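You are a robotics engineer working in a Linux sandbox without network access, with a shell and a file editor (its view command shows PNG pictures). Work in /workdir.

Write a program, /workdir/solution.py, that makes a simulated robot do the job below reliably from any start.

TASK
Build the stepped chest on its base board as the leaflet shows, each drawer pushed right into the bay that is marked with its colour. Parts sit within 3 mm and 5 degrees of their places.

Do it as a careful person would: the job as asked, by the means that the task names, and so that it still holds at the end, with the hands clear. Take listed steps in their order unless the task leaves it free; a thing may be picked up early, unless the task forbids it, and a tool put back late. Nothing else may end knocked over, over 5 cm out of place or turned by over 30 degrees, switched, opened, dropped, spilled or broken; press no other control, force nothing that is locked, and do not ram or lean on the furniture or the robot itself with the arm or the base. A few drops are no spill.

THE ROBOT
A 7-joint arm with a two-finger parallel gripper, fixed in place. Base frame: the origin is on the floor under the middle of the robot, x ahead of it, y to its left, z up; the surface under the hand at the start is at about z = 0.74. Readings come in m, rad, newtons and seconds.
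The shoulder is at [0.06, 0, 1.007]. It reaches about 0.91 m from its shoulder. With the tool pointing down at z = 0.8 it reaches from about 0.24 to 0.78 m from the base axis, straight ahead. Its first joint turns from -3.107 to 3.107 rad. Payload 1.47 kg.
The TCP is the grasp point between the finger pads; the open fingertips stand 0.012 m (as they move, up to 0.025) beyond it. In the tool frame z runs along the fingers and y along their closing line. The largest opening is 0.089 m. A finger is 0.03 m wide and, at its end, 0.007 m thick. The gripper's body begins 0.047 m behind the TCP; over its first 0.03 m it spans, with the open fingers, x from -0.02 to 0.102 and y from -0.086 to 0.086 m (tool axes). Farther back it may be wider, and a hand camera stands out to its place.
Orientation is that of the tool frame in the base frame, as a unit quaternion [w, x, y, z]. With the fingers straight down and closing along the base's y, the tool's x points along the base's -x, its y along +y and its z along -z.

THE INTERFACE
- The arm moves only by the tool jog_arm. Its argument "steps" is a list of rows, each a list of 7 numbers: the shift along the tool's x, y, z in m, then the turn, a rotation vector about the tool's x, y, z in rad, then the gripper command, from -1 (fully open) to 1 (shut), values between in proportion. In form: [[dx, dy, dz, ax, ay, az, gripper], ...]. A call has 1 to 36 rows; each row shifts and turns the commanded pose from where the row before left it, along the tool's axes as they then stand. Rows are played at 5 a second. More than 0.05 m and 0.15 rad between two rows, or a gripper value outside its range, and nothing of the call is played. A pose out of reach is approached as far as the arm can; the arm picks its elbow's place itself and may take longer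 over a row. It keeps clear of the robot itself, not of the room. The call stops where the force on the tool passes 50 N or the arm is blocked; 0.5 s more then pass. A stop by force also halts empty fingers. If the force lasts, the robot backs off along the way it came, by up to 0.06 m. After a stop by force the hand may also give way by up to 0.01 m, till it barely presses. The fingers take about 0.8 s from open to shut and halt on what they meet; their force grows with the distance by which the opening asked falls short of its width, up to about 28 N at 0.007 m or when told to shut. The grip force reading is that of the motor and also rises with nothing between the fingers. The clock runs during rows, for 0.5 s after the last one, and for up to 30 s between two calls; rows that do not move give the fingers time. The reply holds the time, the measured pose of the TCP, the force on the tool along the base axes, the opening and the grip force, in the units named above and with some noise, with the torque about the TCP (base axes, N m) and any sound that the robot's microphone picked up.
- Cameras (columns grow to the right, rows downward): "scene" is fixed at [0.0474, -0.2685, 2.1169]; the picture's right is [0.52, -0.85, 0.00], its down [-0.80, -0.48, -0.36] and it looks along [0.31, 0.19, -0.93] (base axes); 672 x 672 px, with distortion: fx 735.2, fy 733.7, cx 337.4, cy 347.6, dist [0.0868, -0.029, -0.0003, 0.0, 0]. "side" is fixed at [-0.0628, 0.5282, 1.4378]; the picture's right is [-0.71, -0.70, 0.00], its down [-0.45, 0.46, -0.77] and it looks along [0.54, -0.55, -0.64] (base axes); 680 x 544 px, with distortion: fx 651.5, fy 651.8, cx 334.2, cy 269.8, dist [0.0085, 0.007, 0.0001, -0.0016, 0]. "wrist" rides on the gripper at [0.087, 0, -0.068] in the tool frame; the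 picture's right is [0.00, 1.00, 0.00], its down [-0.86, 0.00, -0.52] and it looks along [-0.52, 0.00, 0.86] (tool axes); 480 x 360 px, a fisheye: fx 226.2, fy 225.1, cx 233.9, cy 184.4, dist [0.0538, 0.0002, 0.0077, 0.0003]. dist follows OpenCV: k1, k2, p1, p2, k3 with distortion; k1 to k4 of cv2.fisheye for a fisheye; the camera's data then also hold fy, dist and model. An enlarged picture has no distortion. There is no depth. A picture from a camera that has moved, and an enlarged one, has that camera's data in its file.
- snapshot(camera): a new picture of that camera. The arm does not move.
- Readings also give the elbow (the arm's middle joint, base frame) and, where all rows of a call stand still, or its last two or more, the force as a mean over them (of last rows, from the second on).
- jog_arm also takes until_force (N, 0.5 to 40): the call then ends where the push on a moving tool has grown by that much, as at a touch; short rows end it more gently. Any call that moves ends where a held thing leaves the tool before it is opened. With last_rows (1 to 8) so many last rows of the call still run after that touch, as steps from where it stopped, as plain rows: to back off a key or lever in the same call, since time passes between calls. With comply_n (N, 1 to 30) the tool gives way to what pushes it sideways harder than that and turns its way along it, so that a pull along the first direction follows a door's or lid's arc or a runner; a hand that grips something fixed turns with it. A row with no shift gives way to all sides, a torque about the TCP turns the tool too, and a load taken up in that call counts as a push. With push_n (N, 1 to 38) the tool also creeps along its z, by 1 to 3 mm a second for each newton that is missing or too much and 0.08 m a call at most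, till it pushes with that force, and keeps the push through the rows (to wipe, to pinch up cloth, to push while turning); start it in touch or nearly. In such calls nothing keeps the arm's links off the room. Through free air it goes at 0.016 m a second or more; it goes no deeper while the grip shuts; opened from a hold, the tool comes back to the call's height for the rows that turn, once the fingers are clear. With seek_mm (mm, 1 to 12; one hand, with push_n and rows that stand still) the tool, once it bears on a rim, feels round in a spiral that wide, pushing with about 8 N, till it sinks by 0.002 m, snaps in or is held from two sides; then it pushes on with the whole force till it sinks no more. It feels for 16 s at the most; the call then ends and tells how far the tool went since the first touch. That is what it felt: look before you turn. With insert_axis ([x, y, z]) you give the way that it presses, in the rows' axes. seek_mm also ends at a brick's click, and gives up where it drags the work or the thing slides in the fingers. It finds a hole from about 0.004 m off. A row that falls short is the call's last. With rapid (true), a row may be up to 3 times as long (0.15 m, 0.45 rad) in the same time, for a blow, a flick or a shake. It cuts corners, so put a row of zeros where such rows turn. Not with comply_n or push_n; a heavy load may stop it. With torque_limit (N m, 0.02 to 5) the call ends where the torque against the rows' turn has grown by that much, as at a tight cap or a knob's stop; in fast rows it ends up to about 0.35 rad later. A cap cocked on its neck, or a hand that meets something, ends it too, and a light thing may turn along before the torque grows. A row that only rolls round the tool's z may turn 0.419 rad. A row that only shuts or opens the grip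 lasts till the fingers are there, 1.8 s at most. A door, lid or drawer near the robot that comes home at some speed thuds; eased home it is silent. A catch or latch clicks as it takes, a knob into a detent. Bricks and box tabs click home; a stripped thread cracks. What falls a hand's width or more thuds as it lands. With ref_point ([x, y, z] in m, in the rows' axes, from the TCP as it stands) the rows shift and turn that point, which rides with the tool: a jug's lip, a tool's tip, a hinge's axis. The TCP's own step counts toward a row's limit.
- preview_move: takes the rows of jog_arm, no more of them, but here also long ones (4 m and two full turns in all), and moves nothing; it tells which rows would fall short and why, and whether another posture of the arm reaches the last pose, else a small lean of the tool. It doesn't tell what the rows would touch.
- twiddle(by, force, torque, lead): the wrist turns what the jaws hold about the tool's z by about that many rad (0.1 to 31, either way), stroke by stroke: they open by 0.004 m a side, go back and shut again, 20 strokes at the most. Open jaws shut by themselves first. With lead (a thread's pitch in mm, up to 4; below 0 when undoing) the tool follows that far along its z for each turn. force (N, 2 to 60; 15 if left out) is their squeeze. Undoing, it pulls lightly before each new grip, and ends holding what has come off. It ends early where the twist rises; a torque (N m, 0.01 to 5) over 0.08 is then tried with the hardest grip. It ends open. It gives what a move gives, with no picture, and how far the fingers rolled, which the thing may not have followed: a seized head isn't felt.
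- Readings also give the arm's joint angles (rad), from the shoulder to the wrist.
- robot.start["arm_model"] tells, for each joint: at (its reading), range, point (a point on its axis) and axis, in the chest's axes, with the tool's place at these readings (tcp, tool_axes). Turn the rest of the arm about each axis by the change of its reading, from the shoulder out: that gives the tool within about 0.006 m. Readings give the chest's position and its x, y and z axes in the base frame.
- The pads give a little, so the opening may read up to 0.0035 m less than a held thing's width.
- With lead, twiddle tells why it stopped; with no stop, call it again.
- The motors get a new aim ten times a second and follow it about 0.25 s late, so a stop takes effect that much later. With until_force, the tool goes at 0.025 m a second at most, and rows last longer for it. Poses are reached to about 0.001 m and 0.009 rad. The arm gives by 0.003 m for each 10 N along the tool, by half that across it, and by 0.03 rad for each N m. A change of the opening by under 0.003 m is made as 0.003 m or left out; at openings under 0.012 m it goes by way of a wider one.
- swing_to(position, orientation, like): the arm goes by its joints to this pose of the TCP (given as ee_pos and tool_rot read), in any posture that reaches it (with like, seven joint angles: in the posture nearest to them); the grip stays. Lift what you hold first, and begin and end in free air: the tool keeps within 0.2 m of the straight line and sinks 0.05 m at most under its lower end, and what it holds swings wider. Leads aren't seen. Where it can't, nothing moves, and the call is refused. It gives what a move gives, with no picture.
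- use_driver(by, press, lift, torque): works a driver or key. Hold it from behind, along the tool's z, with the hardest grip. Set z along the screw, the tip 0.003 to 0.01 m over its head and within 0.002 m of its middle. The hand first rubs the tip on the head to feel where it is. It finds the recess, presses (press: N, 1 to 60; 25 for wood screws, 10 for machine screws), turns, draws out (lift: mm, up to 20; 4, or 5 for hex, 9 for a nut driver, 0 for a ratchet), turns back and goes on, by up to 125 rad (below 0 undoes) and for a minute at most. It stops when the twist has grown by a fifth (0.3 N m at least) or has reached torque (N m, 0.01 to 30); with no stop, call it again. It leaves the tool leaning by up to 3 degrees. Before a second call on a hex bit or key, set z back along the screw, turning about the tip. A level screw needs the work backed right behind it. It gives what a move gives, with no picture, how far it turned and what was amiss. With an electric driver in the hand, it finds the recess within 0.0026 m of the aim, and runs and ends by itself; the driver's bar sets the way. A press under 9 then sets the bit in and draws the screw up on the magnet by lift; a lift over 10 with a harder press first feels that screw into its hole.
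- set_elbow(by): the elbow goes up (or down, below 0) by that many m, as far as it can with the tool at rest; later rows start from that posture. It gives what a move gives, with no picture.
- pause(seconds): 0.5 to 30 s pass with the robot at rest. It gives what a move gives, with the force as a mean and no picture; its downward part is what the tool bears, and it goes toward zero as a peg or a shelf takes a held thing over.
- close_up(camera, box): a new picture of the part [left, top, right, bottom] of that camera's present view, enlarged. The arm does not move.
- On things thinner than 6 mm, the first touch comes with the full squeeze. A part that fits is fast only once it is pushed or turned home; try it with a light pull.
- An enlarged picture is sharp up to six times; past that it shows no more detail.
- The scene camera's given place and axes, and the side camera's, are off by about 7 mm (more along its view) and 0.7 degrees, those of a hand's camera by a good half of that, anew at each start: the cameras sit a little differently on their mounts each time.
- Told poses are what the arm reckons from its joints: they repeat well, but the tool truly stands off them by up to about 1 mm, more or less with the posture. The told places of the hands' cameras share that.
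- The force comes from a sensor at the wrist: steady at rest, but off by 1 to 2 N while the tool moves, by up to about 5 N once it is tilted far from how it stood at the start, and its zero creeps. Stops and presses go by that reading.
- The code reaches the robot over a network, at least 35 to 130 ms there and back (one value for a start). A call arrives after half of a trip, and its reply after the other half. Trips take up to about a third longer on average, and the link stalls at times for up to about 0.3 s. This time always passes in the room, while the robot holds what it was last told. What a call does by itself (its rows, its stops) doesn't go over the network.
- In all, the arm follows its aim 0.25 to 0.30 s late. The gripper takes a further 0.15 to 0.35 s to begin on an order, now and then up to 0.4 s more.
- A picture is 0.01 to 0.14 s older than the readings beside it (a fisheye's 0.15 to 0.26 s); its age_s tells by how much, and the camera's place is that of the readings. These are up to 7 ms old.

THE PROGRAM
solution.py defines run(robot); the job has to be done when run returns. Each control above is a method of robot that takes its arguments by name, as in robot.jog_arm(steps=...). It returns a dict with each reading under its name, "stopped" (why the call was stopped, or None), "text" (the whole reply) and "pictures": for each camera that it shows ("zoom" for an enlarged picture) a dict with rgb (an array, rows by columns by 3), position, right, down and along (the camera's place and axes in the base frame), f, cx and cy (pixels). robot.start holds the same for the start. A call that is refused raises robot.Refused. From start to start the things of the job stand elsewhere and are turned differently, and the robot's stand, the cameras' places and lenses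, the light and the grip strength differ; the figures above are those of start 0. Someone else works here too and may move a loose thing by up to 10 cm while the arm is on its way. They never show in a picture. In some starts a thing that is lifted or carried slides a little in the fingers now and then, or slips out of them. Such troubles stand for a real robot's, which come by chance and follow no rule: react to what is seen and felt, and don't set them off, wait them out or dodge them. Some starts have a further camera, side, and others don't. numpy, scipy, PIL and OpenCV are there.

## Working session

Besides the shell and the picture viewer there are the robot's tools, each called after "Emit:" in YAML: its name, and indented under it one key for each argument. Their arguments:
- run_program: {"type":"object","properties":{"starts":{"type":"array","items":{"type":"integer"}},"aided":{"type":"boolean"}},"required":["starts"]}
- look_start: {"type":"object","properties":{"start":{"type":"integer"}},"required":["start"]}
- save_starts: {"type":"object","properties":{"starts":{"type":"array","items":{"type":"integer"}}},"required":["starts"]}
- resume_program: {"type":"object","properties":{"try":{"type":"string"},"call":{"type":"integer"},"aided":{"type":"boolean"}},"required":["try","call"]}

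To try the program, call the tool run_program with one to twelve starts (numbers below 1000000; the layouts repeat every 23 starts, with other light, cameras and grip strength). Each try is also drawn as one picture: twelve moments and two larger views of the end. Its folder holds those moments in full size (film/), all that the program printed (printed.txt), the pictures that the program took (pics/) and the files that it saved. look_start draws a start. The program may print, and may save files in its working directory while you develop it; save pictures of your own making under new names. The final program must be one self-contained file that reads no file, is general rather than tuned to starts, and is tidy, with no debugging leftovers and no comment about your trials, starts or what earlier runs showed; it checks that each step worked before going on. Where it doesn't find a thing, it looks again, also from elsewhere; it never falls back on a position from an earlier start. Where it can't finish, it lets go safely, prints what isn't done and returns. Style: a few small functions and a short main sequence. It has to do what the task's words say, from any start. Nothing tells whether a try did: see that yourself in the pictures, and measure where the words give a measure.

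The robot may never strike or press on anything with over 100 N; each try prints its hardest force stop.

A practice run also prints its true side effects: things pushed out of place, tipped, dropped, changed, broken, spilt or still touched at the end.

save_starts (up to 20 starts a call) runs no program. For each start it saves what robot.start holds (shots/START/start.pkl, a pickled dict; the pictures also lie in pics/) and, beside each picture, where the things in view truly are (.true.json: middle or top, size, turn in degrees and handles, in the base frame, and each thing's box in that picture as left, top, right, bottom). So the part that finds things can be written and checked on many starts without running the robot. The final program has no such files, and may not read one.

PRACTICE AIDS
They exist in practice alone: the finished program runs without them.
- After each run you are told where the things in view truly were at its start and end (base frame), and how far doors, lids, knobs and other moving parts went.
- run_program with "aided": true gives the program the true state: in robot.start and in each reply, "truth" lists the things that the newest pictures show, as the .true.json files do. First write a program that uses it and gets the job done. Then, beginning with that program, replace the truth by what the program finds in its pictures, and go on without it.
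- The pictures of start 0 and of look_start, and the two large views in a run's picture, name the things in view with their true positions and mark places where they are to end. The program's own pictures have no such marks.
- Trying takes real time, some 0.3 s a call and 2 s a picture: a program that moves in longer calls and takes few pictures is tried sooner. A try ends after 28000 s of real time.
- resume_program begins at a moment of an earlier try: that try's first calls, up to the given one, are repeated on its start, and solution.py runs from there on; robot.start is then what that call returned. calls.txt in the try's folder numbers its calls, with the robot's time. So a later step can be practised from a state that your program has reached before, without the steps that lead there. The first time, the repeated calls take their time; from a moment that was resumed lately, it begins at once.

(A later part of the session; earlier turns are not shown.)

```bash
cd /workdir; cat hunt.py bench.py
```

```text
from contextlib import suppress
from scipy.ndimage import distance_transform_edt
from vision import *


# ---------------------------------------------------------------- finding a part that lies anyhow

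def direction_map(view, segments, thickness):
    """A picture that holds each segment's direction along it."""
    directions = np.zeros(view.rgb.shape[:2] + (2,), np.float32)
    for a, b in np.clip(segments, -3000, 3000):
        cv2.line(directions, np.int32(a * 16), np.int32(b * 16), unit(b - a).tolist(), thickness, shift=4)
    return directions


def share_along(view, directions, segments):
    """How much of each segment runs along those of the map."""
    spots = np.rint(np.linspace(segments[:, 0], segments[:, 1], 7, axis=1)[:, 1:-1]).astype(int)
    shown = view.inside(spots)
    along = directions[spots[..., 1] * shown, spots[..., 0] * shown] * unit(segments[:, 1:] - segments[:, :1])
    return (abs(along.sum(-1)) > 0.995).mean(1)


def straight_edges(view, expected):
    """Base-frame rays through the ends of the picture's straight edges, other than the expected ones; a map of all."""
    detector = cv2.createLineSegmentDetector(quant=1.2)
    found = [detector.detect(np.uint8(view.smooth[..., channel] * 16))[0] for channel in (0, 1)]
    ends = np.concatenate([np.zeros((0, 1, 4))] + [lines for lines in found if lines is not None]).reshape(-1, 2, 2)
    ends = ends[np.linalg.norm(ends[:, 0] - ends[:, 1], axis=1) > 10]
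    new = ends[share_along(view, direction_map(view, view.pixels(expected), 3), ends) < 0.7]
    rays = np.dstack([(new - view.centre) / view.f, np.ones(new.shape[:2])]) @ view.camera[:3, :3].T
    return rays, direction_map(view, ends, 2)


def depth_in(points, solids):
    """How deep (mm) each point lies in the solids; below 0 outside them."""
    middles, axes, halves = boxes(solids)
    local = np.einsum("bij,...bj->...bi", axes, points[..., None, :] - middles)
    return (halves - abs(local)).min(-1).max(-1) / MM


def lines_in_space(views, floor, known, expected):
    """Straight edges that the pictures agree on and that do not lie on the known solids, the longest first."""
    edges, found = [(view, *straight_edges(view, expected)) for view in views], []
    for view, own, _ in edges:
        others = [entry for entry in edges if entry[0] is not view]
        normals = [unit(np.cross(rays[:, 0], rays[:, 1])) for _, rays, _ in others]
        offsets = [normal @ (other.camera - view.camera)[:3, 3] for normal, (other, _, _) in zip(normals, others)]
        depths = (np.concatenate(offsets) / (own @ np.concatenate(normals).T + 1e-12)).swapaxes(1, 2)
        heights = view.camera[2, 3] + own[:, None, :, 2] * depths - floor
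        segment, partner = np.nonzero(((heights > -4 * MM) & (heights < 200 * MM)).all(-1))
        lines = view.camera[:3, 3] + own[segment] * depths[segment, partner, :, None]
        scores = sum(share_along(other, directions, other.pixels(lines)) for other, _, directions in others)
        for k in np.unique(segment[scores > 0.6 * len(others)]):
            mine = np.nonzero(segment == k)[0]
            best = mine[scores[mine] > scores[mine].max() - 0.1]
            found.append(lines[best[np.argsort(lines[best, :, 2].sum(1))[len(best) // 2]]])
    lines = np.reshape(sorted(found, key=lambda line: -np.linalg.norm(line[1] - line[0])), (-1, 2, 3))
    inner = np.linspace(lines[:, 0], lines[:, 1], 5, axis=1)[:, 1:-1]
    kept, covered = [], depth_in(inner, known).min(1) > -2
    for k, (a, b) in enumerate(lines):
        if not covered[k]:
            kept.append(k)
            foot = a + np.clip((inner - a) @ (b - a) / ((b - a) @ (b - a)), 0, 1)[..., None] * (b - a)
            covered |= np.linalg.norm(inner - foot, axis=-1).max(1) < 2.5 * MM
    return lines[kept]


def corners_of(lines):
    """For each two lines that meet at right angles: a frame along them, and how far each runs both ways (m)."""
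    way = unit(lines[:, 1] - lines[:, 0])
    i, j = np.nonzero(abs(way @ way.T) < 0.15)
    z = unit(np.cross(way[i], way[j]))
    axes = np.stack([way[i], np.cross(z, way[i]), z], -1)
    first, second = (lines[i] - lines[i, :1]) @ axes, (lines[j] - lines[i, :1]) @ axes
    origin = second.mean(1) * [1, 0, 0.5]
    frames = np.tile(np.eye(4), (len(i), 1, 1))
    frames[:, :3, :3], frames[:, :3, 3] = axes, lines[i, 0] + (axes @ origin[..., None])[..., 0]
    runs = np.c_[first[..., 0] - origin[:, :1], second[..., 1]] * [-1, 1, -1, 1]
    meet = (runs.min(1) > -20 * MM) & (abs(origin[:, 2]) < 2.5 * MM)
    return frames[meet], runs[meet]


def frames_along(lines):
    """For each line a frame at its middle with x along it, and its length."""
    run = lines[:, 1] - lines[:, 0]
    x, y = unit(run), unit(np.cross(run, [0.36, 0.48, 0.8]))
    frames = np.tile(np.eye(4), (len(lines), 1, 1))
    frames[:, :3] = np.stack([x, y, np.cross(x, y), lines.mean(1)], -1)
    return frames, np.linalg.norm(run, axis=1)


def matching_poses(lines, edges):
    """Poses that lay a corner of the edges on a corner of the lines, or an edge on a line as long as itself."""
    both_ways = np.concatenate([edges, edges[:, ::-1]])
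    (seen, seen_runs), (own, runs) = corners_of(lines), corners_of(both_ways)
    i, j = np.nonzero((seen_runs[:, None] < runs + 5 * MM).all(-1))
    poses = [seen[i] @ np.linalg.inv(own[j])]
    (seen, seen_lengths), (own, lengths) = frames_along(lines), frames_along(both_ways)
    i, j = np.nonzero((abs(seen_lengths[:, None] - lengths) < 5 * MM) & (lengths > 25 * MM))
    return np.concatenate(poses + [seen[i] @ turn(roll) @ np.linalg.inv(own[j]) for roll in np.arange(0, 2 * np.pi, 0.2)])


def pose_guesses(lines, shape, count):
    """Distinct poses that lay the shape's edges on much of these lines, each with the length that it explains."""
    edges = shape.edges[np.linalg.norm(shape.edges[:, 1] - shape.edges[:, 0], axis=1) > 6 * MM]
    poses, size, low = matching_poses(lines, edges), np.ptp(shape.corners, axis=0), shape.corners.min(0) - 6 * MM
    free = np.ones(np.int32(size / MM + 13), bool)
    free[tuple(np.int32((np.linspace(edges[:, 0], edges[:, 1], 200) - low) / MM).reshape(-1, 3).T)] = False
    nearness = np.maximum(0, 1 - distance_transform_edt(free) / 4)
    points, lengths = np.linspace(lines[:, 0], lines[:, 1], 5)[1:-1].reshape(-1, 3), frames_along(lines)[1]
    scores = np.zeros(len(poses) + 1)
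    for some in np.array_split(np.arange(len(poses)), len(poses) // 1000 + 1):
        cells = np.clip(np.int32(((points - poses[some, None, :3, 3]) @ poses[some, :3, :3] - low) / MM), 0, np.array(free.shape) - 1)
        scores[some] = lengths @ nearness[tuple(cells.T)].reshape(3, len(lines), len(some)).min(0)
    axes, guesses = poses[:, :3, :3], []
    outlines = np.c_[poses[:, :3] @ [*shape.middle, 1], (axes * size @ axes.swapaxes(1, 2)).reshape(-1, 9) / 2]
    while len(guesses) < count and scores.max() > 0:
        k = scores.argmax()
        guesses.append((scores[k], poses[k]))
        scores[:-1][abs(outlines - outlines[k]).max(1) < 6 * MM] = 0
    return guesses


def best_fit(views, shape, guesses, known, reaches):
    """Of the weighted guesses the one that the pictures bear out best, fitted, and its support.
    It counts against a pose that it floats or sinks into something."""
    best, obstacles = (0, None, 0), boxes(known)
    for weight, T in guesses:
        T, support = refine(views, shape, T, (4, 4, 4, 80, 80, 80), reaches, known, shape.middle)
        floating, sunk = gap(boxes([(T, shape.blocks)]), obstacles), -gap(boxes([(T, shape.core)]), obstacles)
        support -= max(0, floating - 3) / 25 + max(0, sunk - 0.5) / 12
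        DEBUG.append((weight, support, (floating, sunk), T))  # DEBUG
        if weight * support > best[0]:
            best = weight * support, T, support
    return best[1:]
DEBUG=[]  # DEBUG


def look_around(arm, eye, point, extent):
    """Pictures of the space within extent (mm) of a point, from above and from four sides."""
    slants = [(turn(aside, ahead) @ hand(0, -0.3), 0.3) for aside, ahead in ((0, 0.1), (0.45, 0.1), (0, 0.5), (-0.45, 0.1))]
    views = []
    for attitude, angle in slants + [(hand(np.pi), 0.5)]:
        T = eye.viewpoint(point, 0.38, turn(z=np.arctan2(point[1], point[0])) @ attitude, angle)
        with suppress(Trouble):
            arm.travel(pose([*arm.overhead(T)[:2, 3], 1.07], T[:3, :3]))
            views.append(eye.look(point + box_corners(np.outer(extent, (-1, 1))) * MM, 0))
    return views
from collections import namedtuple
from itertools import chain, islice, product
from scipy.optimize import linear_sum_assignment
from hunt import *


# ---------------------------------------------------------------- the bench

Part = namedtuple("Part", "name shape place fit")
Thing = namedtuple("Thing", "name shape pose")
SURE, LIKELY = 0.78, 0.6
DRAWER_NAMES = ("left bay drawer", "middle bay drawer", "right bay drawer")
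RAILS = ((TOP_RAILS, {"wide top board": WIDE_TOP, "narrow top board": NARROW_TOP}), (SHELF_RAILS, {"shelf board": SHELF}))
RACKS = ((UPRIGHT_RACK, (-75, -25, 25, 75), UPRIGHTS),
         (PANEL_RACK, (-105, -35, 35, 105), {**PANELS, "crest strip": CREST}))


def rests_on(holder, thing):
    """Whether the thing's middle is over that rack or those rails."""
    return (abs(apply(inv(holder.pose) @ thing.pose, thing.shape.middle)[:2]) < holder.shape.size[:2] * MM).all()


class Bench:
    """What is known of the bench: the fixtures, the chest so far, the loose parts and the part in the hand."""

    def __init__(self, arm, plan):
        self.arm, self.eye = arm, Eye(arm)
        self.wanted, self.fixtures, self.built, self.stock = list(plan), [], [], []
        self.homes, self.spots, self.marks, self.failed = [], [], [], []
        self.chest = self.floor = self.last_seen = self.load = None

    def solids(self, but=None):
        return [(thing.pose, thing.shape.blocks) for thing in self.fixtures + self.built + self.stock if thing is not but]

    def lacks(self, name):
        return [part.name for part in self.wanted].count(name) > [thing.name for thing in self.stock].count(name)

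    def lacking(self):
        return {part.name: part.shape for part in self.wanted if self.lacks(part.name)}

    def forget(self, thing):
        self.stock = [other for other in self.stock if other is not thing]

    def vacant(self, shape, T):
        """Whether the middle of the shape lies outside the base board and the loose parts that are known."""
        for _, other, P in [Thing("base board", BASE, self.chest)] + self.stock:
            offset = apply(inv(P) @ T, shape.middle) - other.middle
            if (abs(offset) < np.ptp(other.corners, axis=0) / 2 + 10 * MM)[:2].all():
                return False
        return True

    def candidates(self, views, shape, count):
        found = search(views, shape, self.floor, self.chest[:2, 3], np.array([0.37, 0.62]), count, 2 * MM)
        return ((score, T) for score, T in found if self.vacant(shape, T))

    def drawer_name(self, views, T):
        """The name of the bay whose mark has the colour of this drawer's front, or None."""
        faces = np.array([[(-18, 3, 37), (18, 3, 37)], [(-18, 3, 0), (18, 3, 0)], [(-18, 0, 30), (18, 0, 30)],
                          [(-23.2, 3, 5), (-23.2, 3, 32)], [(23.2, 3, 5), (23.2, 3, 32)]])
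        uppermost = faces[(faces.mean(1) @ T[2, :3]).argmax()]
        differences = np.linalg.norm(self.marks - colour_along(views, T, *uppermost), axis=1)
        return DRAWER_NAMES[differences.argmin()] if differences.min() < 4 else None

    def stock_drawers(self, views):
        fits = [refine(views, DRAWER, T @ flip, FLAT, (4, 3, 2, 1.2, 1.2)) for _, T in self.candidates(views, DRAWER, 20)
                for flip in (np.eye(4), shift(y=83.5) @ turn(z=np.pi))]
        for T, support in sorted(fits, key=lambda fit: -fit[1]):
            name = self.drawer_name(views, T)
            if support > 0.45 and self.lacks(name) and self.vacant(DRAWER, T):
                self.stock.append(Thing(name, DRAWER, T))
                self.spots.append(apply(T, [0, 32 * MM, 0]))

    def stock_rails(self, views, rails, shapes):
        """Finds the boards of these kinds, and from the outer ones the rails that they lie on."""
        for name, shape in shapes.items():
            for score, T in self.candidates(views, shape, 12):
                T, support = refine(views, shape, T, FLAT, (4, 3, 2, 1.2, 1.2))
                if score > 0.6 and support > 0.6 and self.lacks(name):
                    self.stock.append(Thing(name, shape, T))
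        if not any(map(self.lacks, shapes)):
            first, *others = [thing.pose for thing in self.stock if thing.name in shapes]
            along = [0] + [(inv(first) @ T)[0, 3] / MM for T in others]
            self.fixtures.append(Thing("holder", rails, first @ shift((min(along) + max(along)) / 2, 0, -20.3)))

    def stock_rack(self, views, rack, slots, shapes):
        """Finds a rack, looks at it from two sides and tells which part stands in which slot."""
        space = box_corners([(slots[0] - 30, slots[-1] + 30), (-45, 45), (10, 140)]) * MM
        for _, T in self.candidates(views, rack, 3):
            T, close = refine(views, rack, T, FLAT, (4, 3, 2, 1.2, 1.2))[0], []
            for side in (-0.5, 0.5):
                self.arm.travel(self.eye.viewpoint(apply(T, [0, 0, 0.06]), 0.3, hand(heading(T) + np.pi / 2 + side, -0.7), 0.2))
                close.append(self.eye.look(apply(T, space), 0))
            T, _ = refine(close, rack, T, FLAT, (6, 4, 3, 2, 1.2, 1))
            fits = [[refine(close, shape, T @ shift(x, 0, shape.rest), (1.5, 1.5, 0.5, 10, 10, 10), (3, 2, 1.2, 1, 1),
                            [(T, rack.blocks)]) for x in slots] for shape in shapes.values()]
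            _, choice = linear_sum_assignment([[-support for _, support in row] for row in fits])
            found = [row[slot] for row, slot in zip(fits, choice)]
            print("  rack", *[f"{support:.2f}" for _, support in found], end="")  # DEBUG
            if np.mean([support for _, support in found]) > 0.55:
                self.fixtures.append(Thing("holder", rack, T))
                self.stock += [Thing(name, shape, P) for (name, shape), (P, _) in zip(shapes.items(), found)]
                return

    def chart(self, views):
        """Notes the fixtures, the colours of the bays' marks and the bare places on the mat."""
        leaflet = search(views, LEAFLET, self.floor, apply(self.chest, [0.17, 0.25, 0]), np.array([0.16, 0.4]), grain=4 * MM)[0][1]
        self.fixtures = [Thing("table", TABLE, self.chest @ shift(z=-BASE_HEIGHT)), Thing("base board", BASE, self.chest),
                         Thing("underlay", UNDERLAY, self.chest), Thing("leaflet", LEAFLET, leaflet @ turn(x=-0.45))]
        self.marks = np.array([colour_along(views, self.chest, (x0 + 3, -56, 0), (x1 - 3, -56, 0)) for x0, x1, _, _ in MARKS])
        self.spots = free_spots(views, self.chest)

    def take_stock(self):
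        """Measures the base board and surveys the bench; again from other places while parts are lacking."""
        self.chest = calibrate(self.arm, self.eye)
        self.floor, self.last_seen = self.chest[2, 3] - BASE_HEIGHT * MM, self.chest[:3, 3]
        for offset in (0, 0.07, -0.07):
            views = survey(self.arm, self.eye, self.chest, offset)
            if not self.fixtures:
                self.chart(views)
            self.stock_drawers(views)
            for rails, shapes in RAILS:
                if any(map(self.lacks, shapes)):
                    self.stock_rails(views, rails, shapes)
            for rack, slots, shapes in RACKS:
                if all(map(self.lacks, shapes)):
                    self.stock_rack(views, rack, slots, shapes)
            print("  lacks", list(self.lacking()), "spots", len(self.spots))  # DEBUG
            if not self.lacking():
                break
        self.homes = [thing for thing in self.stock if thing.shape is not DRAWER]

    def examine(self, name, shape, T, least=LIKELY):
        """Looks from all sides at what seems to be such a part at T, and adds it to the stock if it is one."""
        views = look_around(self.arm, self.eye, apply(T, shape.middle), np.ptp(apply(T, shape.corners), axis=0) / MM / 2 + 10)
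        thin = np.eye(3)[np.ptp(shape.corners, axis=0).argmin()]
        guesses = [(1, P) for P in shape.turned(T, (X, Y, Z)) + [T @ shift(*thin * 2.5), T @ shift(*thin * -2.5)]]
        DEBUG.clear()  # DEBUG
        T, support = best_fit(views, shape, guesses, self.solids(), (3, 2, 1.2, 0.8, 0.8))
        print("exam", *[f"{entry[1]:.2f}" for entry in DEBUG], *[] if T is None else [apply(inv(self.chest) @ T, shape.middle).round(3) * 1e3, T[2, :3].round(2).tolist()], end=" ")  # DEBUG
        if support > least and shape is DRAWER:
            seen = self.drawer_name(views, T)
            name, support = seen or name, support - 0.2 * (seen is None)
        if support > least and self.lacks(name):
            self.stock.insert(0, Thing(name, shape, T))

    def follow(self, holder):
        """Looks for a rack or rails that have been moved, and moves what is known to be on them along."""
        _, shape, old = holder
        riders = [thing for thing in self.stock if rests_on(holder, thing)]
        outlines = [apply(inv(old) @ thing.pose, thing.shape.corners)[:, :2] / MM for thing in riders]
        plan = shape.plan + [(*np.c_[corners.min(0), corners.max(0)].flat, 1) for corners in outlines]
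        laden = Shape([], [(-170, 170, -60, 60, 0, 1)], plan, shape.plan_z)
        views, best = look_around(self.arm, self.eye, old[:3, 3], (240, 240, 25)), (0.6, None)
        for _, T in search(views, laden, self.floor, old[:2, 3], 0.3, 4):
            move = max(shape.alike(T), key=lambda P: np.trace(inv(old) @ P)) @ inv(old)
            blockers = [(move @ thing.pose, thing.shape.blocks) for thing in riders]
            T, support = refine(views, shape, move @ old, FLAT, (6, 4, 3, 2, 1.2, 1), blockers)
            print(f"follow {support:.2f}", (T - old)[:2, 3] * 1e3, end=" ")  # DEBUG
            if support > best[0] and np.linalg.norm((T - old)[:2, 3]) < 0.14:
                best = support, T @ inv(old)
        if best[1] is not None:
            for things in (self.stock, self.homes, self.fixtures):
                things[:] = [thing._replace(pose=best[1] @ thing.pose) if thing is holder or things is not self.fixtures
                             and rests_on(holder, thing) else thing for thing in things]

    def is_gone(self, views, thing):
        return refine(views, thing.shape, thing.pose, (1, 1, 0.5, 5, 5, 8), (2, 1.5, 1.2), self.solids(thing))[1] < 0.55

    def hunt(self, point, least):
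        """Looks round a point: notes what has gone from there and looks for all the parts that are lacking."""
        views = look_around(self.arm, self.eye, np.array([*point[:2], self.floor + 0.02]), (140, 140, 25))
        if len(views) < 3:
            return
        column = boxes([(pose(point), np.array([[[-0.1, 0.1], [-0.1, 0.1], [-1, 1]]]))])

        def near(things):
            return [thing for thing in things if gap(boxes([(thing.pose, thing.shape.blocks)]), column) < 0]
        for holder in near(self.fixtures):
            if holder.name == "holder" and self.is_gone(views, holder):
                self.follow(holder)
        for thing in near(self.stock):
            if self.is_gone(views, thing):
                print("gone", thing.name, end=" ")  # DEBUG
                self.forget(thing)
        expected = np.concatenate([apply(T, shape.edges) for _, shape, T in self.fixtures + self.built + self.stock])
        lines = lines_in_space(views, self.floor, self.solids(), expected)
        import devrun; devrun.EXTRA.append((self.lacking(), point, views, self.fixtures + self.built + self.stock))  # DEBUG
        for name, shape in self.lacking().items():
            guesses = [(length ** 0.3, T) for length, T in pose_guesses(lines, shape, 20)]
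            T, support = best_fit(views, shape, guesses, self.solids(), (4, 2.5, 1.5, 1.2))
            print(f"hunt{len(devrun.EXTRA) - 1} {support:.2f}", end=" ")  # DEBUG
            if support > LIKELY:
                self.examine(name, shape, T, least)
        for name, shape, T in near(self.homes):
            if self.lacks(name) and gap(boxes([(T, shape.core)]), boxes(self.solids())) > 0:
                self.examine(name, shape, T, SURE)

    def find(self, name):
        """The loose parts of that name. Any part that is lacking is first looked for where the hand last was,
        then all over the bench, and then once more with less doubt."""
        grid = [apply(self.chest, [x, y, 0]) for x in (-0.4, -0.2, 0, 0.2, 0.4) for y in (-0.13, 0.05, 0.23)]
        points = [self.last_seen] + sorted(grid, key=lambda point: np.linalg.norm(point - self.last_seen))
        for least, point in product((SURE, LIKELY), points):
            if self.lacking():
                self.hunt(point, least)
        if self.lacking():
            raise Lost(f"the {' and the '.join(self.lacking())} could not be found")
        return [thing for thing in self.stock if thing.name == name]
```

```bash
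cd /workdir; cat handling.py
```

```text
from bench import *


# ---------------------------------------------------------------- gripping

Grasp = namedtuple("Grasp", "pose width")
PLAY = 12


def pinch(at, depth, width, camera_side, lean=0.0):
    """A grasp from above whose fingers cross the point at (mm) and end depth beyond it."""
    return Grasp(shift(*at) @ hand(camera_side, lean) @ shift(z=depth - tip_length(width)), width)


def corner_pinch(at, width, camera_side, lean):
    """A grasp that has the fingertips' corners away from the camera at that point (mm)."""
    return Grasp(shift(*at) @ hand(camera_side, lean) @ shift(15, 0, -tip_length(width)), width)


def rising(T):
    """The steepest way up in the plane of the pads, with the tool at T."""
    return unit([0, 0, 1] - T[2, 1] * T[:3, 1])


def can_grasp(bench, T, grasp, but=None):
    """Whether the hand has room and reach to come down to this grasp on a part at T."""
    P, blocks, obstacles = T @ grasp.pose, hand_blocks(grasp.width, PLAY), boxes(bench.solids(but))
    if P[2, 2] > -0.35 or abs(P[2, 1]) > 0.8 or gap(boxes([(P, blocks)]), obstacles) < 0:
        return False
    if any((abs(step_between(P, Q)) < np.repeat([8 * MM, 0.1], 3)).all() for Q in bench.failed):
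        return False
    above = shift(*rising(P) * 50) @ P
    high = bench.arm.overhead(above)
    path = [shift(*rising(P) * 25) @ P, *sweep(above, high, [above[:3, 3], high[:3, 3]])]
    return gap(boxes([(Q, blocks) for Q in path]), obstacles) > 0 and bench.arm.reaches(P, above)


def deepest(tip, blocks, obstacles):
    """How far (mm) the hand can go on along its fingers from the pose tip."""
    depth = 0
    for step in (1.5, 11, 5.5, 2.8, 1.4, 0.7, 0.35):
        if gap(boxes([(tip @ shift(z=depth + step), blocks)]), obstacles) > 0.3:
            depth += step
        elif not depth:
            break
    return depth


def grasps_on(shape, T, solids):
    """Grasps across the shape's handles that the hand has room for with the part at T, the firmest first."""
    obstacles, weight, found = boxes(solids + [(T, shape.blocks)]), np.ptp(shape.blocks[0], axis=1).prod() / MM ** 3, []
    for block, axis in shape.handles:
        bounds, size = shape.blocks[block], np.ptp(shape.blocks[block], axis=1) / MM
        width, blocks = size[axis], hand_blocks(size[axis], PLAY)
        if width > FULL_OPENING - 6 or abs(T[2, axis]) > 0.75:
            continue
        face = box_corners([np.linspace(*bounds[k], 50) if k != axis else bounds[k].mean() for k in range(3)])
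        down = unit(T[2, axis] * np.eye(3)[axis] - T[2, :3])
        for closing, lean in product((np.eye(3)[axis], -np.eye(3)[axis]), np.arange(-1.2, 1.21, 0.2)):
            frame = pose(bounds.mean(1), np.c_[np.cross(closing, down), closing, down]) @ turn(y=lean)
            points, middle = apply(inv(frame), face)[:, ::2] / MM, apply(inv(frame), shape.middle)[::2] / MM
            for across in np.linspace(points[:, 0].min() - 10, points[:, 0].max() + 10, 15):
                under = points[abs(points[:, 0] - across) < 14.5]
                tip = frame @ shift(across, 0, under[:, 1].min() - tip_length(width))
                most = deepest(T @ tip, blocks, obstacles)
                for depth in {most, min(most, 10)}:
                    patch = under[under[:, 1] < under[:, 1].min() + depth]
                    if len(patch) / len(face) * size.prod() / width > 8:
                        spread = np.linalg.norm(patch - patch.mean(0), axis=1).mean()
                        firmness = spread / (1 + weight * np.linalg.norm(patch.mean(0) - middle) / 4e6)
                        found.append((min(firmness, 5) * (1 - 0.15 * abs(lean)), Grasp(tip @ shift(z=depth), width)))
    return [grasp for _, grasp in sorted(found, key=lambda entry: -entry[0])]


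def grip(bench, thing, T, grasp, lift):
    """Looks closely at the thing, which lies at T, grips it and lifts it."""
    arm = bench.arm
    up, upright = rising(T @ grasp.pose), abs(T[2, :3]) > 0.7
    bench.failed.append(T @ grasp.pose)
    arm.set_opening(grasp.width + PLAY, wait=False)
    arm.travel(shift(*up * 50) @ T @ grasp.pose)
    view = bench.eye.look(apply(T, thing.shape.corners), 10)
    spread = np.r_[np.where(upright, 0.5, 3), np.where(upright, 20, 1)]
    T, support = max((refine([view], thing.shape, shift(*(T @ grasp.pose)[:3, 1] * aside) @ T, spread, blockers=bench.solids(thing))
                      for aside in (0, 2.5, -2.5)), key=lambda fit: fit[1])
    print(f"{thing.name[:9]} {support:.2f}", end=" ")  # DEBUG
    if support < 0.5:
        raise Trouble("it is not where it was")
    bench.forget(thing)
    arm.go(shift(*up * 30) @ T @ grasp.pose, rest=0)
    arm.move(T @ grasp.pose, speed=10, until_force=8)
    if np.linalg.norm((arm.pose - T @ grasp.pose)[:3, 3]) > 3 * MM:
        raise Trouble("the fingers met something")
    arm.set_opening(0)
    if abs(arm.opening - grasp.width) > 0.8: print(f"w{arm.opening - grasp.width:.1f}", end=" ")  # DEBUG
    if abs(arm.opening - grasp.width) > 2.5:
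        raise Trouble("the fingers did not close on it")
    bench.failed.pop()
    arm.holding = arm.opening
    bench.load = thing._replace(pose=step_pose(step_between(arm.pose, T @ grasp.pose) * (1, 0, 1, 0, 1, 0)) @ inv(grasp.pose))
    arm.go(shift(*up * lift) @ arm.aim, speed=10, rest=0, until_force=15)


def let_go(arm, away):
    arm.set_opening(arm.opening + 8)
    arm.glide(away, speed=10, rest=2)


# ---------------------------------------------------------------- carrying and putting in

def routes(bench, T):
    """Tool paths that take the held part clear of everything to the tool pose T, low and short ones first."""
    arm, (_, shape, held) = bench.arm, bench.load
    obstacles, blocks, middle = boxes(bench.solids()), hand_blocks(arm.opening), pose(apply(held, shape.middle))
    A, B = arm.aim @ middle, T @ middle
    start, end, options, blocked = A[:3, 3], B[:3, 3], [], set()
    vias = [(start + end) / 2] + [apply(bench.chest, np.array([x, y, 0]) * MM)
                                  for x in range(-300, 301, 50) for y in range(-130, 171, 50)]
    for via, rise, hop, long_way in product(vias, np.arange(0, 0.22, 0.02), (0, 0.03, 0.07), (False, True)):
        low = start[2] + rise
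        high = max(low, end[2]) + hop
        risk = sum(np.linalg.norm((via - point)[:2]) * (1 + 8 * (height - bench.floor)) for point, height in ((start, low), (end, high)))
        corners = [(*start[:2], low), (*via[:2], low), (*via[:2], high), (*end[:2], high)]
        options.append((risk + 4 * (high - start[2]) + 0.4 * long_way, corners, long_way))
    for _, corners, long_way in sorted(options, key=lambda option: option[0]):
        path = []
        for P in sweep(A, B, corners, long_way):
            path.append(P @ inv(middle))
            cell = tuple(np.rint(P[:3] * [4, 4, 4, 70]).flat)
            if cell in blocked or gap(boxes([(path[-1], blocks), (path[-1] @ held, shape.blocks)]), obstacles) < 11:
                blocked.add(cell)
                break
        else:
            yield long_way, path + [T]


def carry(bench, T):
    tries = {False: 0, True: 0}
    import time; t = time.process_time()  # DEBUG
    for long_way, path in routes(bench, T):
        tries[long_way] += 1
        if tries[long_way] <= 4 and bench.arm.can_follow(path):
            print(f"c{len(path)}h{(path[0] - bench.arm.aim)[2, 3] * 1e3:.0f}" + "long" * long_way + f"t{time.process_time() - t:.0f}" * (time.process_time() - t > 2), end=" ")  # DEBUG
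            return bench.arm.go(*path, rest=2)
        if min(tries.values()) >= 4:
            break
    print("carry high", end=" ")  # DEBUG
    bench.arm.travel(T)


def measure_held(bench, trust=0.08):
    """Looks how the part lies in the hand, since it may have slid between the pads; returns its pose in the tool frame."""
    _, shape, held = bench.load
    view = bench.eye.look(apply(bench.arm.pose @ held, shape.corners), 10)
    closing, downward = abs(held[1, :3]) > 0.7, abs((view.tool @ held)[2, :3]) > 0.5
    pivot = np.clip(apply(inv(held), [0, 0, 15 * MM]), shape.corners.min(0), shape.corners.max(0))
    pads = pose(apply(held, pivot))

    def fitted(slide, play, reaches):
        spread = np.r_[np.select([closing, downward], [0.5, play], min(play, 1.2)), np.where(closing, 7 * play, 6)]
        return refine([view], shape, view.tool @ slide @ held, spread, reaches, bench.solids(), pivot)
    T, support = fitted(np.eye(4), 0.6, (1.5, 1, 0.7, 0.5, 0.5))
    print(f"held {support:.2f}", end=" ")  # DEBUG
    for most in (0.15, 0.6):
        slid = max((fitted(pads @ shift(z=sag) @ turn(y=tilt) @ inv(pads), 5, (4, 3, 2, 1.2, 0.7, 0.5, 0.5))
                    for sag in (0, 5) for tilt in np.arange(-most, most + 0.01, 0.075)), key=lambda fit: fit[1])
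        if slid[1] > support + trust:
            T, support = slid
            print(f"SLID {support:.2f}", step_between(view.tool @ held, T) * 1e3, end=" ")  # DEBUG
        if support > 0.6:
            break
    bench.load = bench.load._replace(pose=inv(view.tool) @ T)
    return bench.load.pose


def measure_guides(bench, guides, point):
    """How far the things that guide the held part stand off their places, at that base-frame point."""
    view = bench.eye.look(point + box_corners([(-42, 42)] * 2 + [(-12, 12)]) * MM, 0)
    blockers, offsets, weights = [(view.tool @ bench.load.pose, bench.load.shape.blocks)] + bench.solids(), [np.zeros(3)], [0.1]
    for guide in guides:
        T, support = refine([view], guide.shape, guide.pose, (0.7, 0.7, 0.5, 3, 3, 6), (2, 1.2, 0.7, 0.5, 0.5), blockers)
        offsets.append(apply(T @ inv(guide.pose), point) - point)
        weights.append(support)
    return pose(np.average(offsets, axis=0, weights=weights))


def insert(bench, place, guides, axis, lead, entry, stop, aside=(0, 0, 0)):
    """Moves the held part in against the axis until it is stop (mm) short of its place.
    Its point lead meets the guides entry (mm) short of the place; it is first measured that far aside from there."""
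    arm, axis = bench.arm, np.array(axis)
    way, lead, tail = place[:3, :3] @ axis, np.array(lead) * MM, (lead + axis * (entry - stop)) * MM
    mouth, stand = apply(place @ shift(*axis * entry), lead), place @ shift(*axis * (entry + 14) + aside)
    carry(bench, stand @ inv(bench.load.pose))
    for trust, nudge in ((0.08, 0), (0.04, 0), (0.08, 1.2), (0.08, -1.2), (0.08, 2.4), (0.08, -2.4)):
        held = measure_held(bench, trust)
        goal = shift(*nudge * np.cross(way, arm.pose[:3, 1])) @ measure_guides(bench, guides, mouth) @ place
        room = gap(boxes([(goal @ shift(*axis * stop) @ inv(held), hand_blocks(arm.opening))]), boxes(bench.solids()))
        if room < -1: print(f"room {room:.1f}", end=" ")  # DEBUG
        if room < -4:
            raise Trouble("it lies wrongly in the hand")
        arm.go(goal @ shift(*axis * (entry + 10)) @ inv(held), rest=0)
        arm.settle(goal @ shift(*axis * (entry + 2)) @ inv(held), apply(held, lead), way)

        def to_go(point, short):
            return (apply(goal, point) - apply(arm.pose @ held, point)) / MM + way * short
        if not arm.glide(way * (to_go(lead, max(entry - 5, stop)) @ way), speed=1.5, rest=2, until_force=5):
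            for _ in range(3):
                if not arm.glide(to_go(tail, stop), speed=4, rest=2, until_force=10):
                    break
        left = -to_go(lead, stop) @ way
        if left > 2 or arm.reply["stopped"]: print(f"left {left:.1f}", *[np.round(arm.reply["force"])] * bool(arm.reply["stopped"]), end=" ")  # DEBUG
        if left < np.clip(entry / 2 + 1, 4.8, 10) or not guides:
            return
        arm.glide(way * (to_go(lead, entry + 8) @ way), speed=5)
        arm.go(stand @ inv(held), speed=15, rest=2)
    raise Trouble("it did not go in")


# ---------------------------------------------------------------- putting a part right

def is_free(bench, thing, T, margin):
    return gap(boxes([(T, thing.shape.blocks)]), boxes(bench.solids(thing)[1:])) > margin


def on_the_mat(bench, thing, attitudes):
    """Poses with these attitudes on free places of the mat, the nearest places first."""
    near = sorted(bench.spots, key=lambda spot: np.linalg.norm(spot - bench.arm.pose[:3, 3]))
    for spot, R in product(near, attitudes):
        lowest = apply(R, thing.shape.corners)[:, 2].min()
        T = pose(spot - [*apply(R, thing.shape.middle)[:2], lowest], R[:3, :3])
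        if is_free(bench, thing, T, 15):
            yield T


def stands(bench, thing):
    """Free places where such a part can wait the right way up: a slot of its rack, its rails, or for a drawer the mat."""
    shape = thing.shape
    if shape is DRAWER:
        return on_the_mat(bench, thing, [turn(z=heading(bench.chest))])
    homes = [home.pose for home in bench.homes if home.shape is shape or {home.name, thing.name} <= set(UPRIGHTS)]
    return (T for home in homes if is_free(bench, thing, home, -1)
            for T in shape.turned(home, (X, Y, Z) if shape.twins and shape is not CREST else (Z,)))


def across_the_rack(bench, thing, R):
    """Poses in which a flat part lies across the panels' rack, so that the fingers can reach below it."""
    for _, rack, P in bench.fixtures:
        for x, yaw in product((-105, -70, -35, 0, 35, 70, 105), (-np.pi / 2, np.pi / 2)) if rack is PANEL_RACK else ():
            T = P @ shift(x, 0, rack.plan_z + thing.shape.size[Y]) @ turn(z=yaw) @ R @ pose(-thing.shape.middle)
            if is_free(bench, thing, shift(z=10) @ T, 8):
                yield T


def layovers(bench, thing, ends):
    """Lists of poses from which one more grasp brings the thing to one of the ends."""
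    shape = thing.shape
    for axis in (X, Y) if shape is DRAWER else [np.ptp(shape.blocks[0], axis=1).argmin()]:
        for down in [np.eye(3)[axis]] + [-np.eye(3)[axis]] * (shape is not DRAWER or axis == X):
            R = pose(rotation=Rotation.align_vectors([0, 0, -1], down)[0].as_matrix())
            sites = [(0, on_the_mat(bench, thing, [turn(z=yaw) @ R for yaw in np.arange(0, 6.2, np.pi / 6)]))]
            sites += [(25, across_the_rack(bench, thing, R))] * (shape is CREST or shape in PANELS.values())
            for height, places in sites:
                lying = pose([0, 0, bench.floor + height * MM - apply(R, shape.corners)[:, 2].min()]) @ R
                onward = list(islice((grasp for grasp in grasps_on(shape, lying, bench.solids()[:1])
                                      if any(can_grasp(bench, T, grasp, thing) for T in ends)), 4))
                if onward:
                    yield list(islice((T for T in places if any(can_grasp(bench, T, grasp, thing) for grasp in onward)), 12))


def set_down(bench, T):
    """Puts the held part down at T, in a rack's slot, on the rails or on the mat, and looks how it lies."""
    name, shape, _ = bench.load
    up, corners, sunk, guides = T[2, :3], apply(T, shape.corners), 0, []
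    lowest = shape.middle / MM - up * np.ptp(corners[:, 2]) / MM / 2
    for rack in bench.fixtures:
        if rack.shape in (UPRIGHT_RACK, PANEL_RACK) and abs(up[Z]) > 0.9 and rests_on(rack, Thing(name, shape, T)):
            sunk, (x, y) = rack.shape.plan_z - (corners[:, 2].min() - bench.floor) / MM, shape.blocks[0, :2, 1] / MM + 0.5
            guides = [Thing("slot", Shape(ring(-x, x, -y, y, lowest[2] + sunk * up[2]), [(0,) * 6]), T)]
    insert(bench, T, guides, up, lowest, sunk, -1.5)
    let_go(bench.arm, rising(bench.arm.pose) * 50)
    bench.last_seen = corners.mean(0)
    bench.examine(name, shape, T)


def plan_drag(bench, thing):
    """A pose for the shut fingertips on top of the thing, and the level move (mm) that gives it the most room."""
    _, shape, T = thing
    blocks, options = hand_blocks(0), []
    obstacles, itself = boxes(bench.solids(thing)[1:]), boxes([(T, shape.blocks)])
    for yaw, length in product(np.arange(0, 6.2, np.pi / 8), (30, 60, 90, 120)):
        move = turn(z=yaw)[:3, 0] * length
        gaps = [gap(boxes([(shift(*move * share) @ T, shape.blocks)]), obstacles, 40) for share in np.linspace(0, 1, 7)]
        middle = apply(shift(*move) @ T, shape.middle)
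        astray = min(np.linalg.norm((middle - spot)[:2]) for spot in bench.spots) / MM
        if min(gaps) > min(gaps[0], 0) - 1.5:
            options.append((gaps[-1] - astray / 3 - length / 10, move))
    for _, move in sorted(options, key=lambda option: -option[0]):
        for ahead, side in product((0.2, 0.35, 0), np.arange(0, 6.2, np.pi / 6)):
            spot = apply(T, shape.middle) + unit(move) * ahead * np.ptp(apply(T, shape.corners) @ unit(move))
            tip = pose([*spot[:2], apply(T, shape.corners)[:, 2].max() + 2 * MM]) @ hand(side) @ shift(z=-tip_length(0))
            tip = tip @ shift(z=deepest(tip, blocks, itself))
            path = [(shift(*move * share) @ tip, blocks) for share in np.linspace(0, 1, 7)]
            if can_grasp(bench, np.eye(4), Grasp(tip, 0), thing) and gap(boxes(path), obstacles) > 1:
                return tip, move
    raise Lost("it lies where the hand cannot get at it")


def drag(bench, thing):
    """Draws a part into the open under the fingertips."""
    arm, (tip, move) = bench.arm, plan_drag(bench, thing)
    print("\n  drag", move.round(), end=" ")  # DEBUG
    bench.forget(thing)
    bench.failed.append(tip)
    arm.set_opening(0, wait=False)
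    arm.travel(shift(z=25) @ tip)
    arm.move(shift(z=-8) @ tip, speed=3, until_force=3)
    arm.move(shift(*move) @ arm.aim, speed=6, push_n=4)
    bench.last_seen = arm.pose[:3, 3]
    arm.glide((0, 0, 30), speed=10)
    arm.set_opening(FULL_OPENING, wait=False)


def plan_restage(bench, thing, grasps):
    """A grasp and a place that bring the thing to where one of the grasps can take it, or one step nearer to that."""
    ends = list(islice((T for T in stands(bench, thing)
                        if any(can_grasp(bench, P, grasp, thing) for grasp in grasps for P in thing.shape.alike(T))), 8))
    handles = grasps_on(thing.shape, thing.pose, bench.solids(thing))
    for places in chain([ends], layovers(bench, thing, ends)):
        for handle in handles:
            fitting = (T for T in places if can_grasp(bench, T, handle, thing))
            for T in islice(fitting, 1):
                if can_grasp(bench, thing.pose, handle, thing):
                    return handle, T
    return None, None


def take(bench, part, place, grasps, lift):
    """Grips such a part with the first of the grasps that the hand has room for, after putting it right if need be."""
    for _ in range(5):
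        things = bench.find(part.name)
        for thing in things:
            for T, grasp in product(sorted(part.shape.alike(thing.pose), key=lambda T: -np.trace(inv(T) @ place)), grasps):
                if T[2, 2] > 0.9 and can_grasp(bench, T, grasp, thing):
                    return grip(bench, thing, T, grasp, lift)
        handle, T = plan_restage(bench, things[0], grasps)
        if handle:
            print(f"\n  restage w{handle.width:.0f} lean {np.arccos(-(things[0].pose @ handle.pose)[2, 2]):.2f} {np.arccos(-(T @ handle.pose)[2, 2]):.2f} to", apply(inv(bench.chest) @ T, part.shape.middle).round(3) * 1e3, T[2, :3].round(), f"@{bench.arm.robot.n}", end=" ")  # DEBUG
            grip(bench, things[0], things[0].pose, handle, 30)
            set_down(bench, T)
        else:
            drag(bench, things[0])
    raise Trouble("the hand cannot get at it")


def unload(bench, neatly):
    """Puts the held part back where such parts wait, or else on the mat."""
    grasp = Grasp(inv(bench.load.pose), bench.arm.opening)
    flat = [turn(z=yaw) @ pose(rotation=(bench.arm.pose @ bench.load.pose)[:3, :3]) for yaw in (0, 1.5, -1.5)]
    places = chain(stands(bench, bench.load) if neatly else [], on_the_mat(bench, bench.load, flat))
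    for T in places:
        if can_grasp(bench, T, grasp):
            return set_down(bench, T)
    raise Lost("there is no place to put it down")
```

```bash
cd /workdir; cat skills.py; cat dev_main.py; cat mk.sh; cat fake.py
```

```text
from handling import *


# ---------------------------------------------------------------- the kinds of parts

LEANS = (0, 0.18, 0.35, 0.5)
FRONT, RIGHT, LEFT = -np.pi / 2, 0, np.pi
UP, OUT = (0, 0, 1), (0, -1, 0)


def bay_sides(bench, place):
    """The two uprights of the bay at that place."""
    return [thing for thing in bench.built[:4] if abs((inv(place) @ thing.pose)[0, 3]) < 40 * MM]


def fit_upright(bench, part, place):
    take(bench, part, place, [pinch((0, 0, part.shape.size[2] - 7.5), 18, 9, FRONT, lean) for lean in LEANS], 35)
    insert(bench, place, [Thing("base board", BASE, bench.chest)], UP, (0, 0, -12), 12, -1.5)
    let_go(bench.arm, (0, 0, 45))


def fit_panel(bench, part, place):
    take(bench, part, place, [pinch((2, 0, part.shape.size[2]), 16, 4, RIGHT, lean) for lean in LEANS], 40)
    entry = ROOFS[max(0, BAYS.index(part.place[0]) - 1)]
    insert(bench, place, bay_sides(bench, place), UP, (0, 0, 0), entry, -1.5, (0, 45, 0))
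    let_go(bench.arm, (0, 0, 45))


def fit_crest(bench, part, place):
    take(bench, part, place, [pinch((0, 0, 23), 13, 6, side, lean) for lean in LEANS for side in (RIGHT, LEFT)], 30)
    guides = [thing for thing in bench.built if thing.shape is WIDE_TOP]
    insert(bench, place, guides, UP, (0, 0, -7.5), 7.5, -1.5, (0, 30, 0))
    let_go(bench.arm, (0, 0, 45))


def fit_wide_top(bench, part, place):
    take(bench, part, place, [pinch((0, 25, 8), 7.5, 68.7, FRONT)], 25)
    insert(bench, place, bay_sides(bench, place), UP, (0, 0, 0), 7.5, -1.5)
    let_go(bench.arm, (0, 0, 45))


def fit_narrow_top(bench, part, place):
    """The taller upright leaves no room for a finger, so the board is set down behind its place and pushed home."""
    arm = bench.arm
    take(bench, part, place, [pinch((0, 50, 8), 11, 57.8, FRONT)], 25)
    insert(bench, place @ shift(0.5, 12.5), bay_sides(bench, place), UP, (0, 0, 0), 12, 7.5, (14, 0, 0))
    let_go(arm, (0, 0, 20))
    pusher = place @ pinch((2, 46.9 + 15, 8), 10, 24, FRONT).pose
    arm.go(pusher @ shift(-22, 0, -22), rest=0)
    arm.set_opening(24)
    arm.go(pusher @ shift(-22), speed=10)
    arm.move(pusher, speed=2, until_force=5, rest=2)
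    arm.go(pusher @ shift(-5), pusher @ shift(-5, 0, -45), rest=2)


def push_home(bench, part, place, face, distance):
    """Pushes a part's point face (mm) to its place with the edges of the fingertips."""
    arm, out = bench.arm, bench.chest[:3, :3] @ OUT
    pusher = place @ corner_pinch(face, 20, FRONT, 0.25).pose
    start = shift(*out * (distance + 22)) @ pusher
    if arm.pose[2, 3] > 1.02:
        arm.set_opening(20, wait=False)
        arm.travel(start)
    arm.go(start, speed=15, rest=0)
    arm.set_opening(20)
    for force in (6, 8):
        arm.move(pusher, speed=3, until_force=force, rest=2)
        left = (arm.pose - pusher)[:3, 3] @ out / MM
        print(f"push {left:.1f}", *[np.round(arm.reply["force"])] * bool(arm.reply["stopped"]), end=" ")  # DEBUG
        if left < 2.5:
            break
    arm.go(shift(*out * (30 + max(left, 0))) @ pusher, speed=10, rest=0)
    arm.set_opening(70)
    if left > 3:
        bench.stock.insert(0, Thing(part.name, part.shape, shift(*out * left) @ place))
        raise Trouble("it does not slide home")


def sticking_out(bench, part, place):
    """How far (mm) such a part sticks out of its bay, if one lies there; it then leaves the stock."""
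    for thing in bench.find(part.name):
        for T in part.shape.alike(thing.pose):
            x, y, z, *turns = step_between(place, T) / MM
            if -62 < y < 3 and np.hypot(x, z) < 4 and np.linalg.norm(turns) < 100:
                bench.forget(thing)
                return -y
    return None


def fit_shelf(bench, part, place):
    distance = sticking_out(bench, part, place)
    if distance is None:
        distance = 20
        take(bench, part, place, [corner_pinch((0, -25.5, -2), 52.8, FRONT, 0.25)], 25)
        insert(bench, place @ shift(z=0.3), bay_sides(bench, place), OUT, (0, 39.5, 3), 80, distance)
        let_go(bench.arm, bench.chest[:3, :3] @ OUT * 25)
    push_home(bench, part, place, (0, -39.5, 1), distance)


def fit_drawer(bench, part, place):
    """The fingertips push beside the knob, at a height where the hand clears the boards above."""
    distance, lowest = sticking_out(bench, part, place), part.place[2] == 0
    if distance is None:
        distance = 40 if lowest else 25
        take(bench, part, place, [corner_pinch((0, 19, 15), 46.6, FRONT, 0.25)], 30)
        insert(bench, place @ shift(z=2), bay_sides(bench, place), OUT, (0, 78, 0), 80, distance)
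        let_go(bench.arm, bench.chest[:3, :3] @ OUT * 40)
    push_home(bench, part, place, (0, 0, 28 if lowest and part.place[0] < BAYS[2] else 12), distance)


# ---------------------------------------------------------------- the job

def offset_from(place, shape, T):
    """How far (mm) the corners of the shape at T are from their places."""
    return min(np.linalg.norm(apply(P, shape.corners) - apply(place, shape.corners), axis=1).max() for P in shape.alike(T)) / MM


def check(bench, part, place):
    """Looks whether the part sits in its place; if it does not seem to, it is examined for the next try."""
    spread = (0.7, 0.5, 0.3, 3, 3, 10) if part.shape in (SHELF, DRAWER) else (1, 1, 2, 20, 20, 20)
    view = bench.eye.look(apply(place, part.shape.corners), 10)
    T, support = refine([view], part.shape, place, spread, (2, 1.2, 0.7, 0.7), bench.solids())
    print(f"ok {support:.2f} {offset_from(place, part.shape, T):.1f}", end="")  # DEBUG
    if part.shape is DRAWER:
        differences = np.linalg.norm(bench.marks - colour_along([view], place, (-20, 0, 8), (20, 0, 8)), axis=1)
        print("", differences.round(), end="")  # DEBUG
        seen = DRAWER_NAMES[differences.argmin()] == part.name
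    else:
        seen = support > 0.5 and offset_from(place, part.shape, T) < 3
    if not seen:
        bench.examine(part.name, part.shape, T)
        raise Trouble("it is not seen in its place")


def already_there(bench, part, place):
    """Whether a part that got away has dropped right into its place; it then leaves the stock."""
    for thing in bench.find(part.name):
        if offset_from(place, part.shape, thing.pose) < 2:
            bench.forget(thing)
            return True
    return False


def back_off(bench):
    """After a mishap: puts down what is still held, or takes the empty fingers away and looks round there."""
    arm = bench.arm
    bench.last_seen = arm.pose[:3, 3]
    if arm.holding:
        return unload(bench, neatly=arm.dice.random() < 0.7)
    arm.set_opening(arm.opening + 8)
    arm.move(arm.aim @ shift(z=-30), speed=10, until_force=10)
    arm.set_opening(FULL_OPENING, wait=False)
    bench.hunt(bench.last_seen, SURE)


def fit(bench, part):
    """Fits one part, and tries again from wherever it has got to if that goes wrong."""
    place = bench.chest @ shift(*part.place)
    for attempt in range(12):
        try:
            if attempt:
                back_off(bench)
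            if not already_there(bench, part, place):
                part.fit(bench, part, place)
                check(bench, part, place)
            bench.wanted.remove(part)
            bench.built.append(Thing(part.name, part.shape, place))
            return
        except (Trouble, bench.arm.robot.Refused) as trouble:
            print(f"\n!! {part.name}: {trouble} @{bench.arm.robot.n} w{bench.arm.opening:.1f}", (apply(inv(bench.chest), bench.arm.pose[:3, 3]) * 1e3).round(), end=" ")  # DEBUG
            continue
    raise Lost("it could not be fitted")


PLAN = [Part(name, shape, (x, 0, 0), fit_upright) for (name, shape), x in zip(UPRIGHTS.items(), COLUMNS)]
PLAN += [Part(name, shape, (x, 37.3, 0), fit_panel) for (name, shape), x in zip(PANELS.items(), BAYS)]
PLAN += [Part("narrow top board", NARROW_TOP, (BAYS[bay] + 5.55, 0, ROOFS[bay]), fit_narrow_top) for bay in (2, 1)]
PLAN += [Part("wide top board", WIDE_TOP, (BAYS[0], 0, ROOFS[0]), fit_wide_top)]
PLAN += [Part("shelf board", SHELF, (BAYS[bay], -4.5, ROOFS[level]), fit_shelf) for bay, level in ((0, 2), (0, 1), (1, 2))]
PLAN += [Part(name, DRAWER, (BAYS[bay], -42.7, z), fit_drawer) for bay, name in enumerate(DRAWER_NAMES) for z in FLOORS[:3 - bay]]
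PLAN += [Part("crest strip", CREST, (BAYS[0], 28, ROOFS[0] + 8), fit_crest)]


def finish(bench):
    """Puts down what the hand still holds and takes the hand clear."""
    arm = bench.arm
    with suppress(Trouble, Lost, arm.robot.Refused):
        if arm.holding:
            unload(bench, neatly=False)
    with suppress(Trouble, arm.robot.Refused):
        if arm.holding:
            arm.glide((0, 0, -300), speed=5, until_force=4)
            let_go(arm, (0, 0, 30))
        arm.travel(pose([0.42, 0, 1.1]) @ hand(0))


def run(robot):
    bench = Bench(Arm(robot), PLAN)
    try:
        bench.take_stock()
        for part in PLAN:
            fit(bench, part)
    except (Trouble, Lost, robot.Refused) as reason:
        print(f"Stopped at the {bench.wanted[0].name}: {reason}. Not fitted:", ", ".join(part.name for part in bench.wanted))
    finish(bench)
import sys,time
sys.path.insert(0,'/workdir')
import devrun
from skills import *
RESUME=None
UNTIL=20
DROP={}
def run(robot):
    robot=devrun.Counting(robot);out=sys.stdout;sys.stdout=open('dbg.txt','w',buffering=1)
    try:
        if RESUME: bench=devrun.restore(robot,'/workdir/runs/'+RESUME+'.pkl')
        else: bench=Bench(Arm(robot),PLAN);bench.take_stock();devrun.save(bench,0);print(f'cp0@{robot.n}')
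        devrun.drops(bench,DROP)
        for k,part in list(enumerate(PLAN))[len(bench.built):UNTIL]:
            fit(bench,part)
            devrun.save(bench,k+1)
            print(f' cp{k+1}@{robot.n} v{len(devrun.VIEWS)}')
    except (Trouble,Lost) as e: print('TROUBLE',e);devrun.save(bench,'x');print('cpx@',robot.n)
    finally:
        devrun.dump();print('cpu',round(time.process_time()));sys.stdout=out
        L=open('dbg.txt').read().split('\n');print('built',len(bench.built),'|',' | '.join(l[3:l.index('@')+5] for l in L if l.startswith('!!'))[:700],[l[l.index('TROUBLE'):] for l in L if 'TROUBLE' in l],L[-2])
#!/bin/bash
# mk.sh RESUME UNTIL DROP
sed -e "s|^RESUME=.*|RESUME=$1|" -e "s|^UNTIL=.*|UNTIL=${2:-20}|" -e "s|^DROP=.*|DROP=${3:-{\}}|" /workdir/dev_main.py > /workdir/solution.py; grep -E '^(RESUME|UNTIL|DROP)' /workdir/solution.py | tr '\n' ' '
import pickle,devrun
from skills import *
class R:
    Refused=Exception;n=0
def bench_of(path):
    r=R();st=devrun.U(open(f'/workdir/runs/{path}.pkl','rb')).load();r.start=st['start']
    return devrun.restore(r,f'/workdir/runs/{path}.pkl')
```

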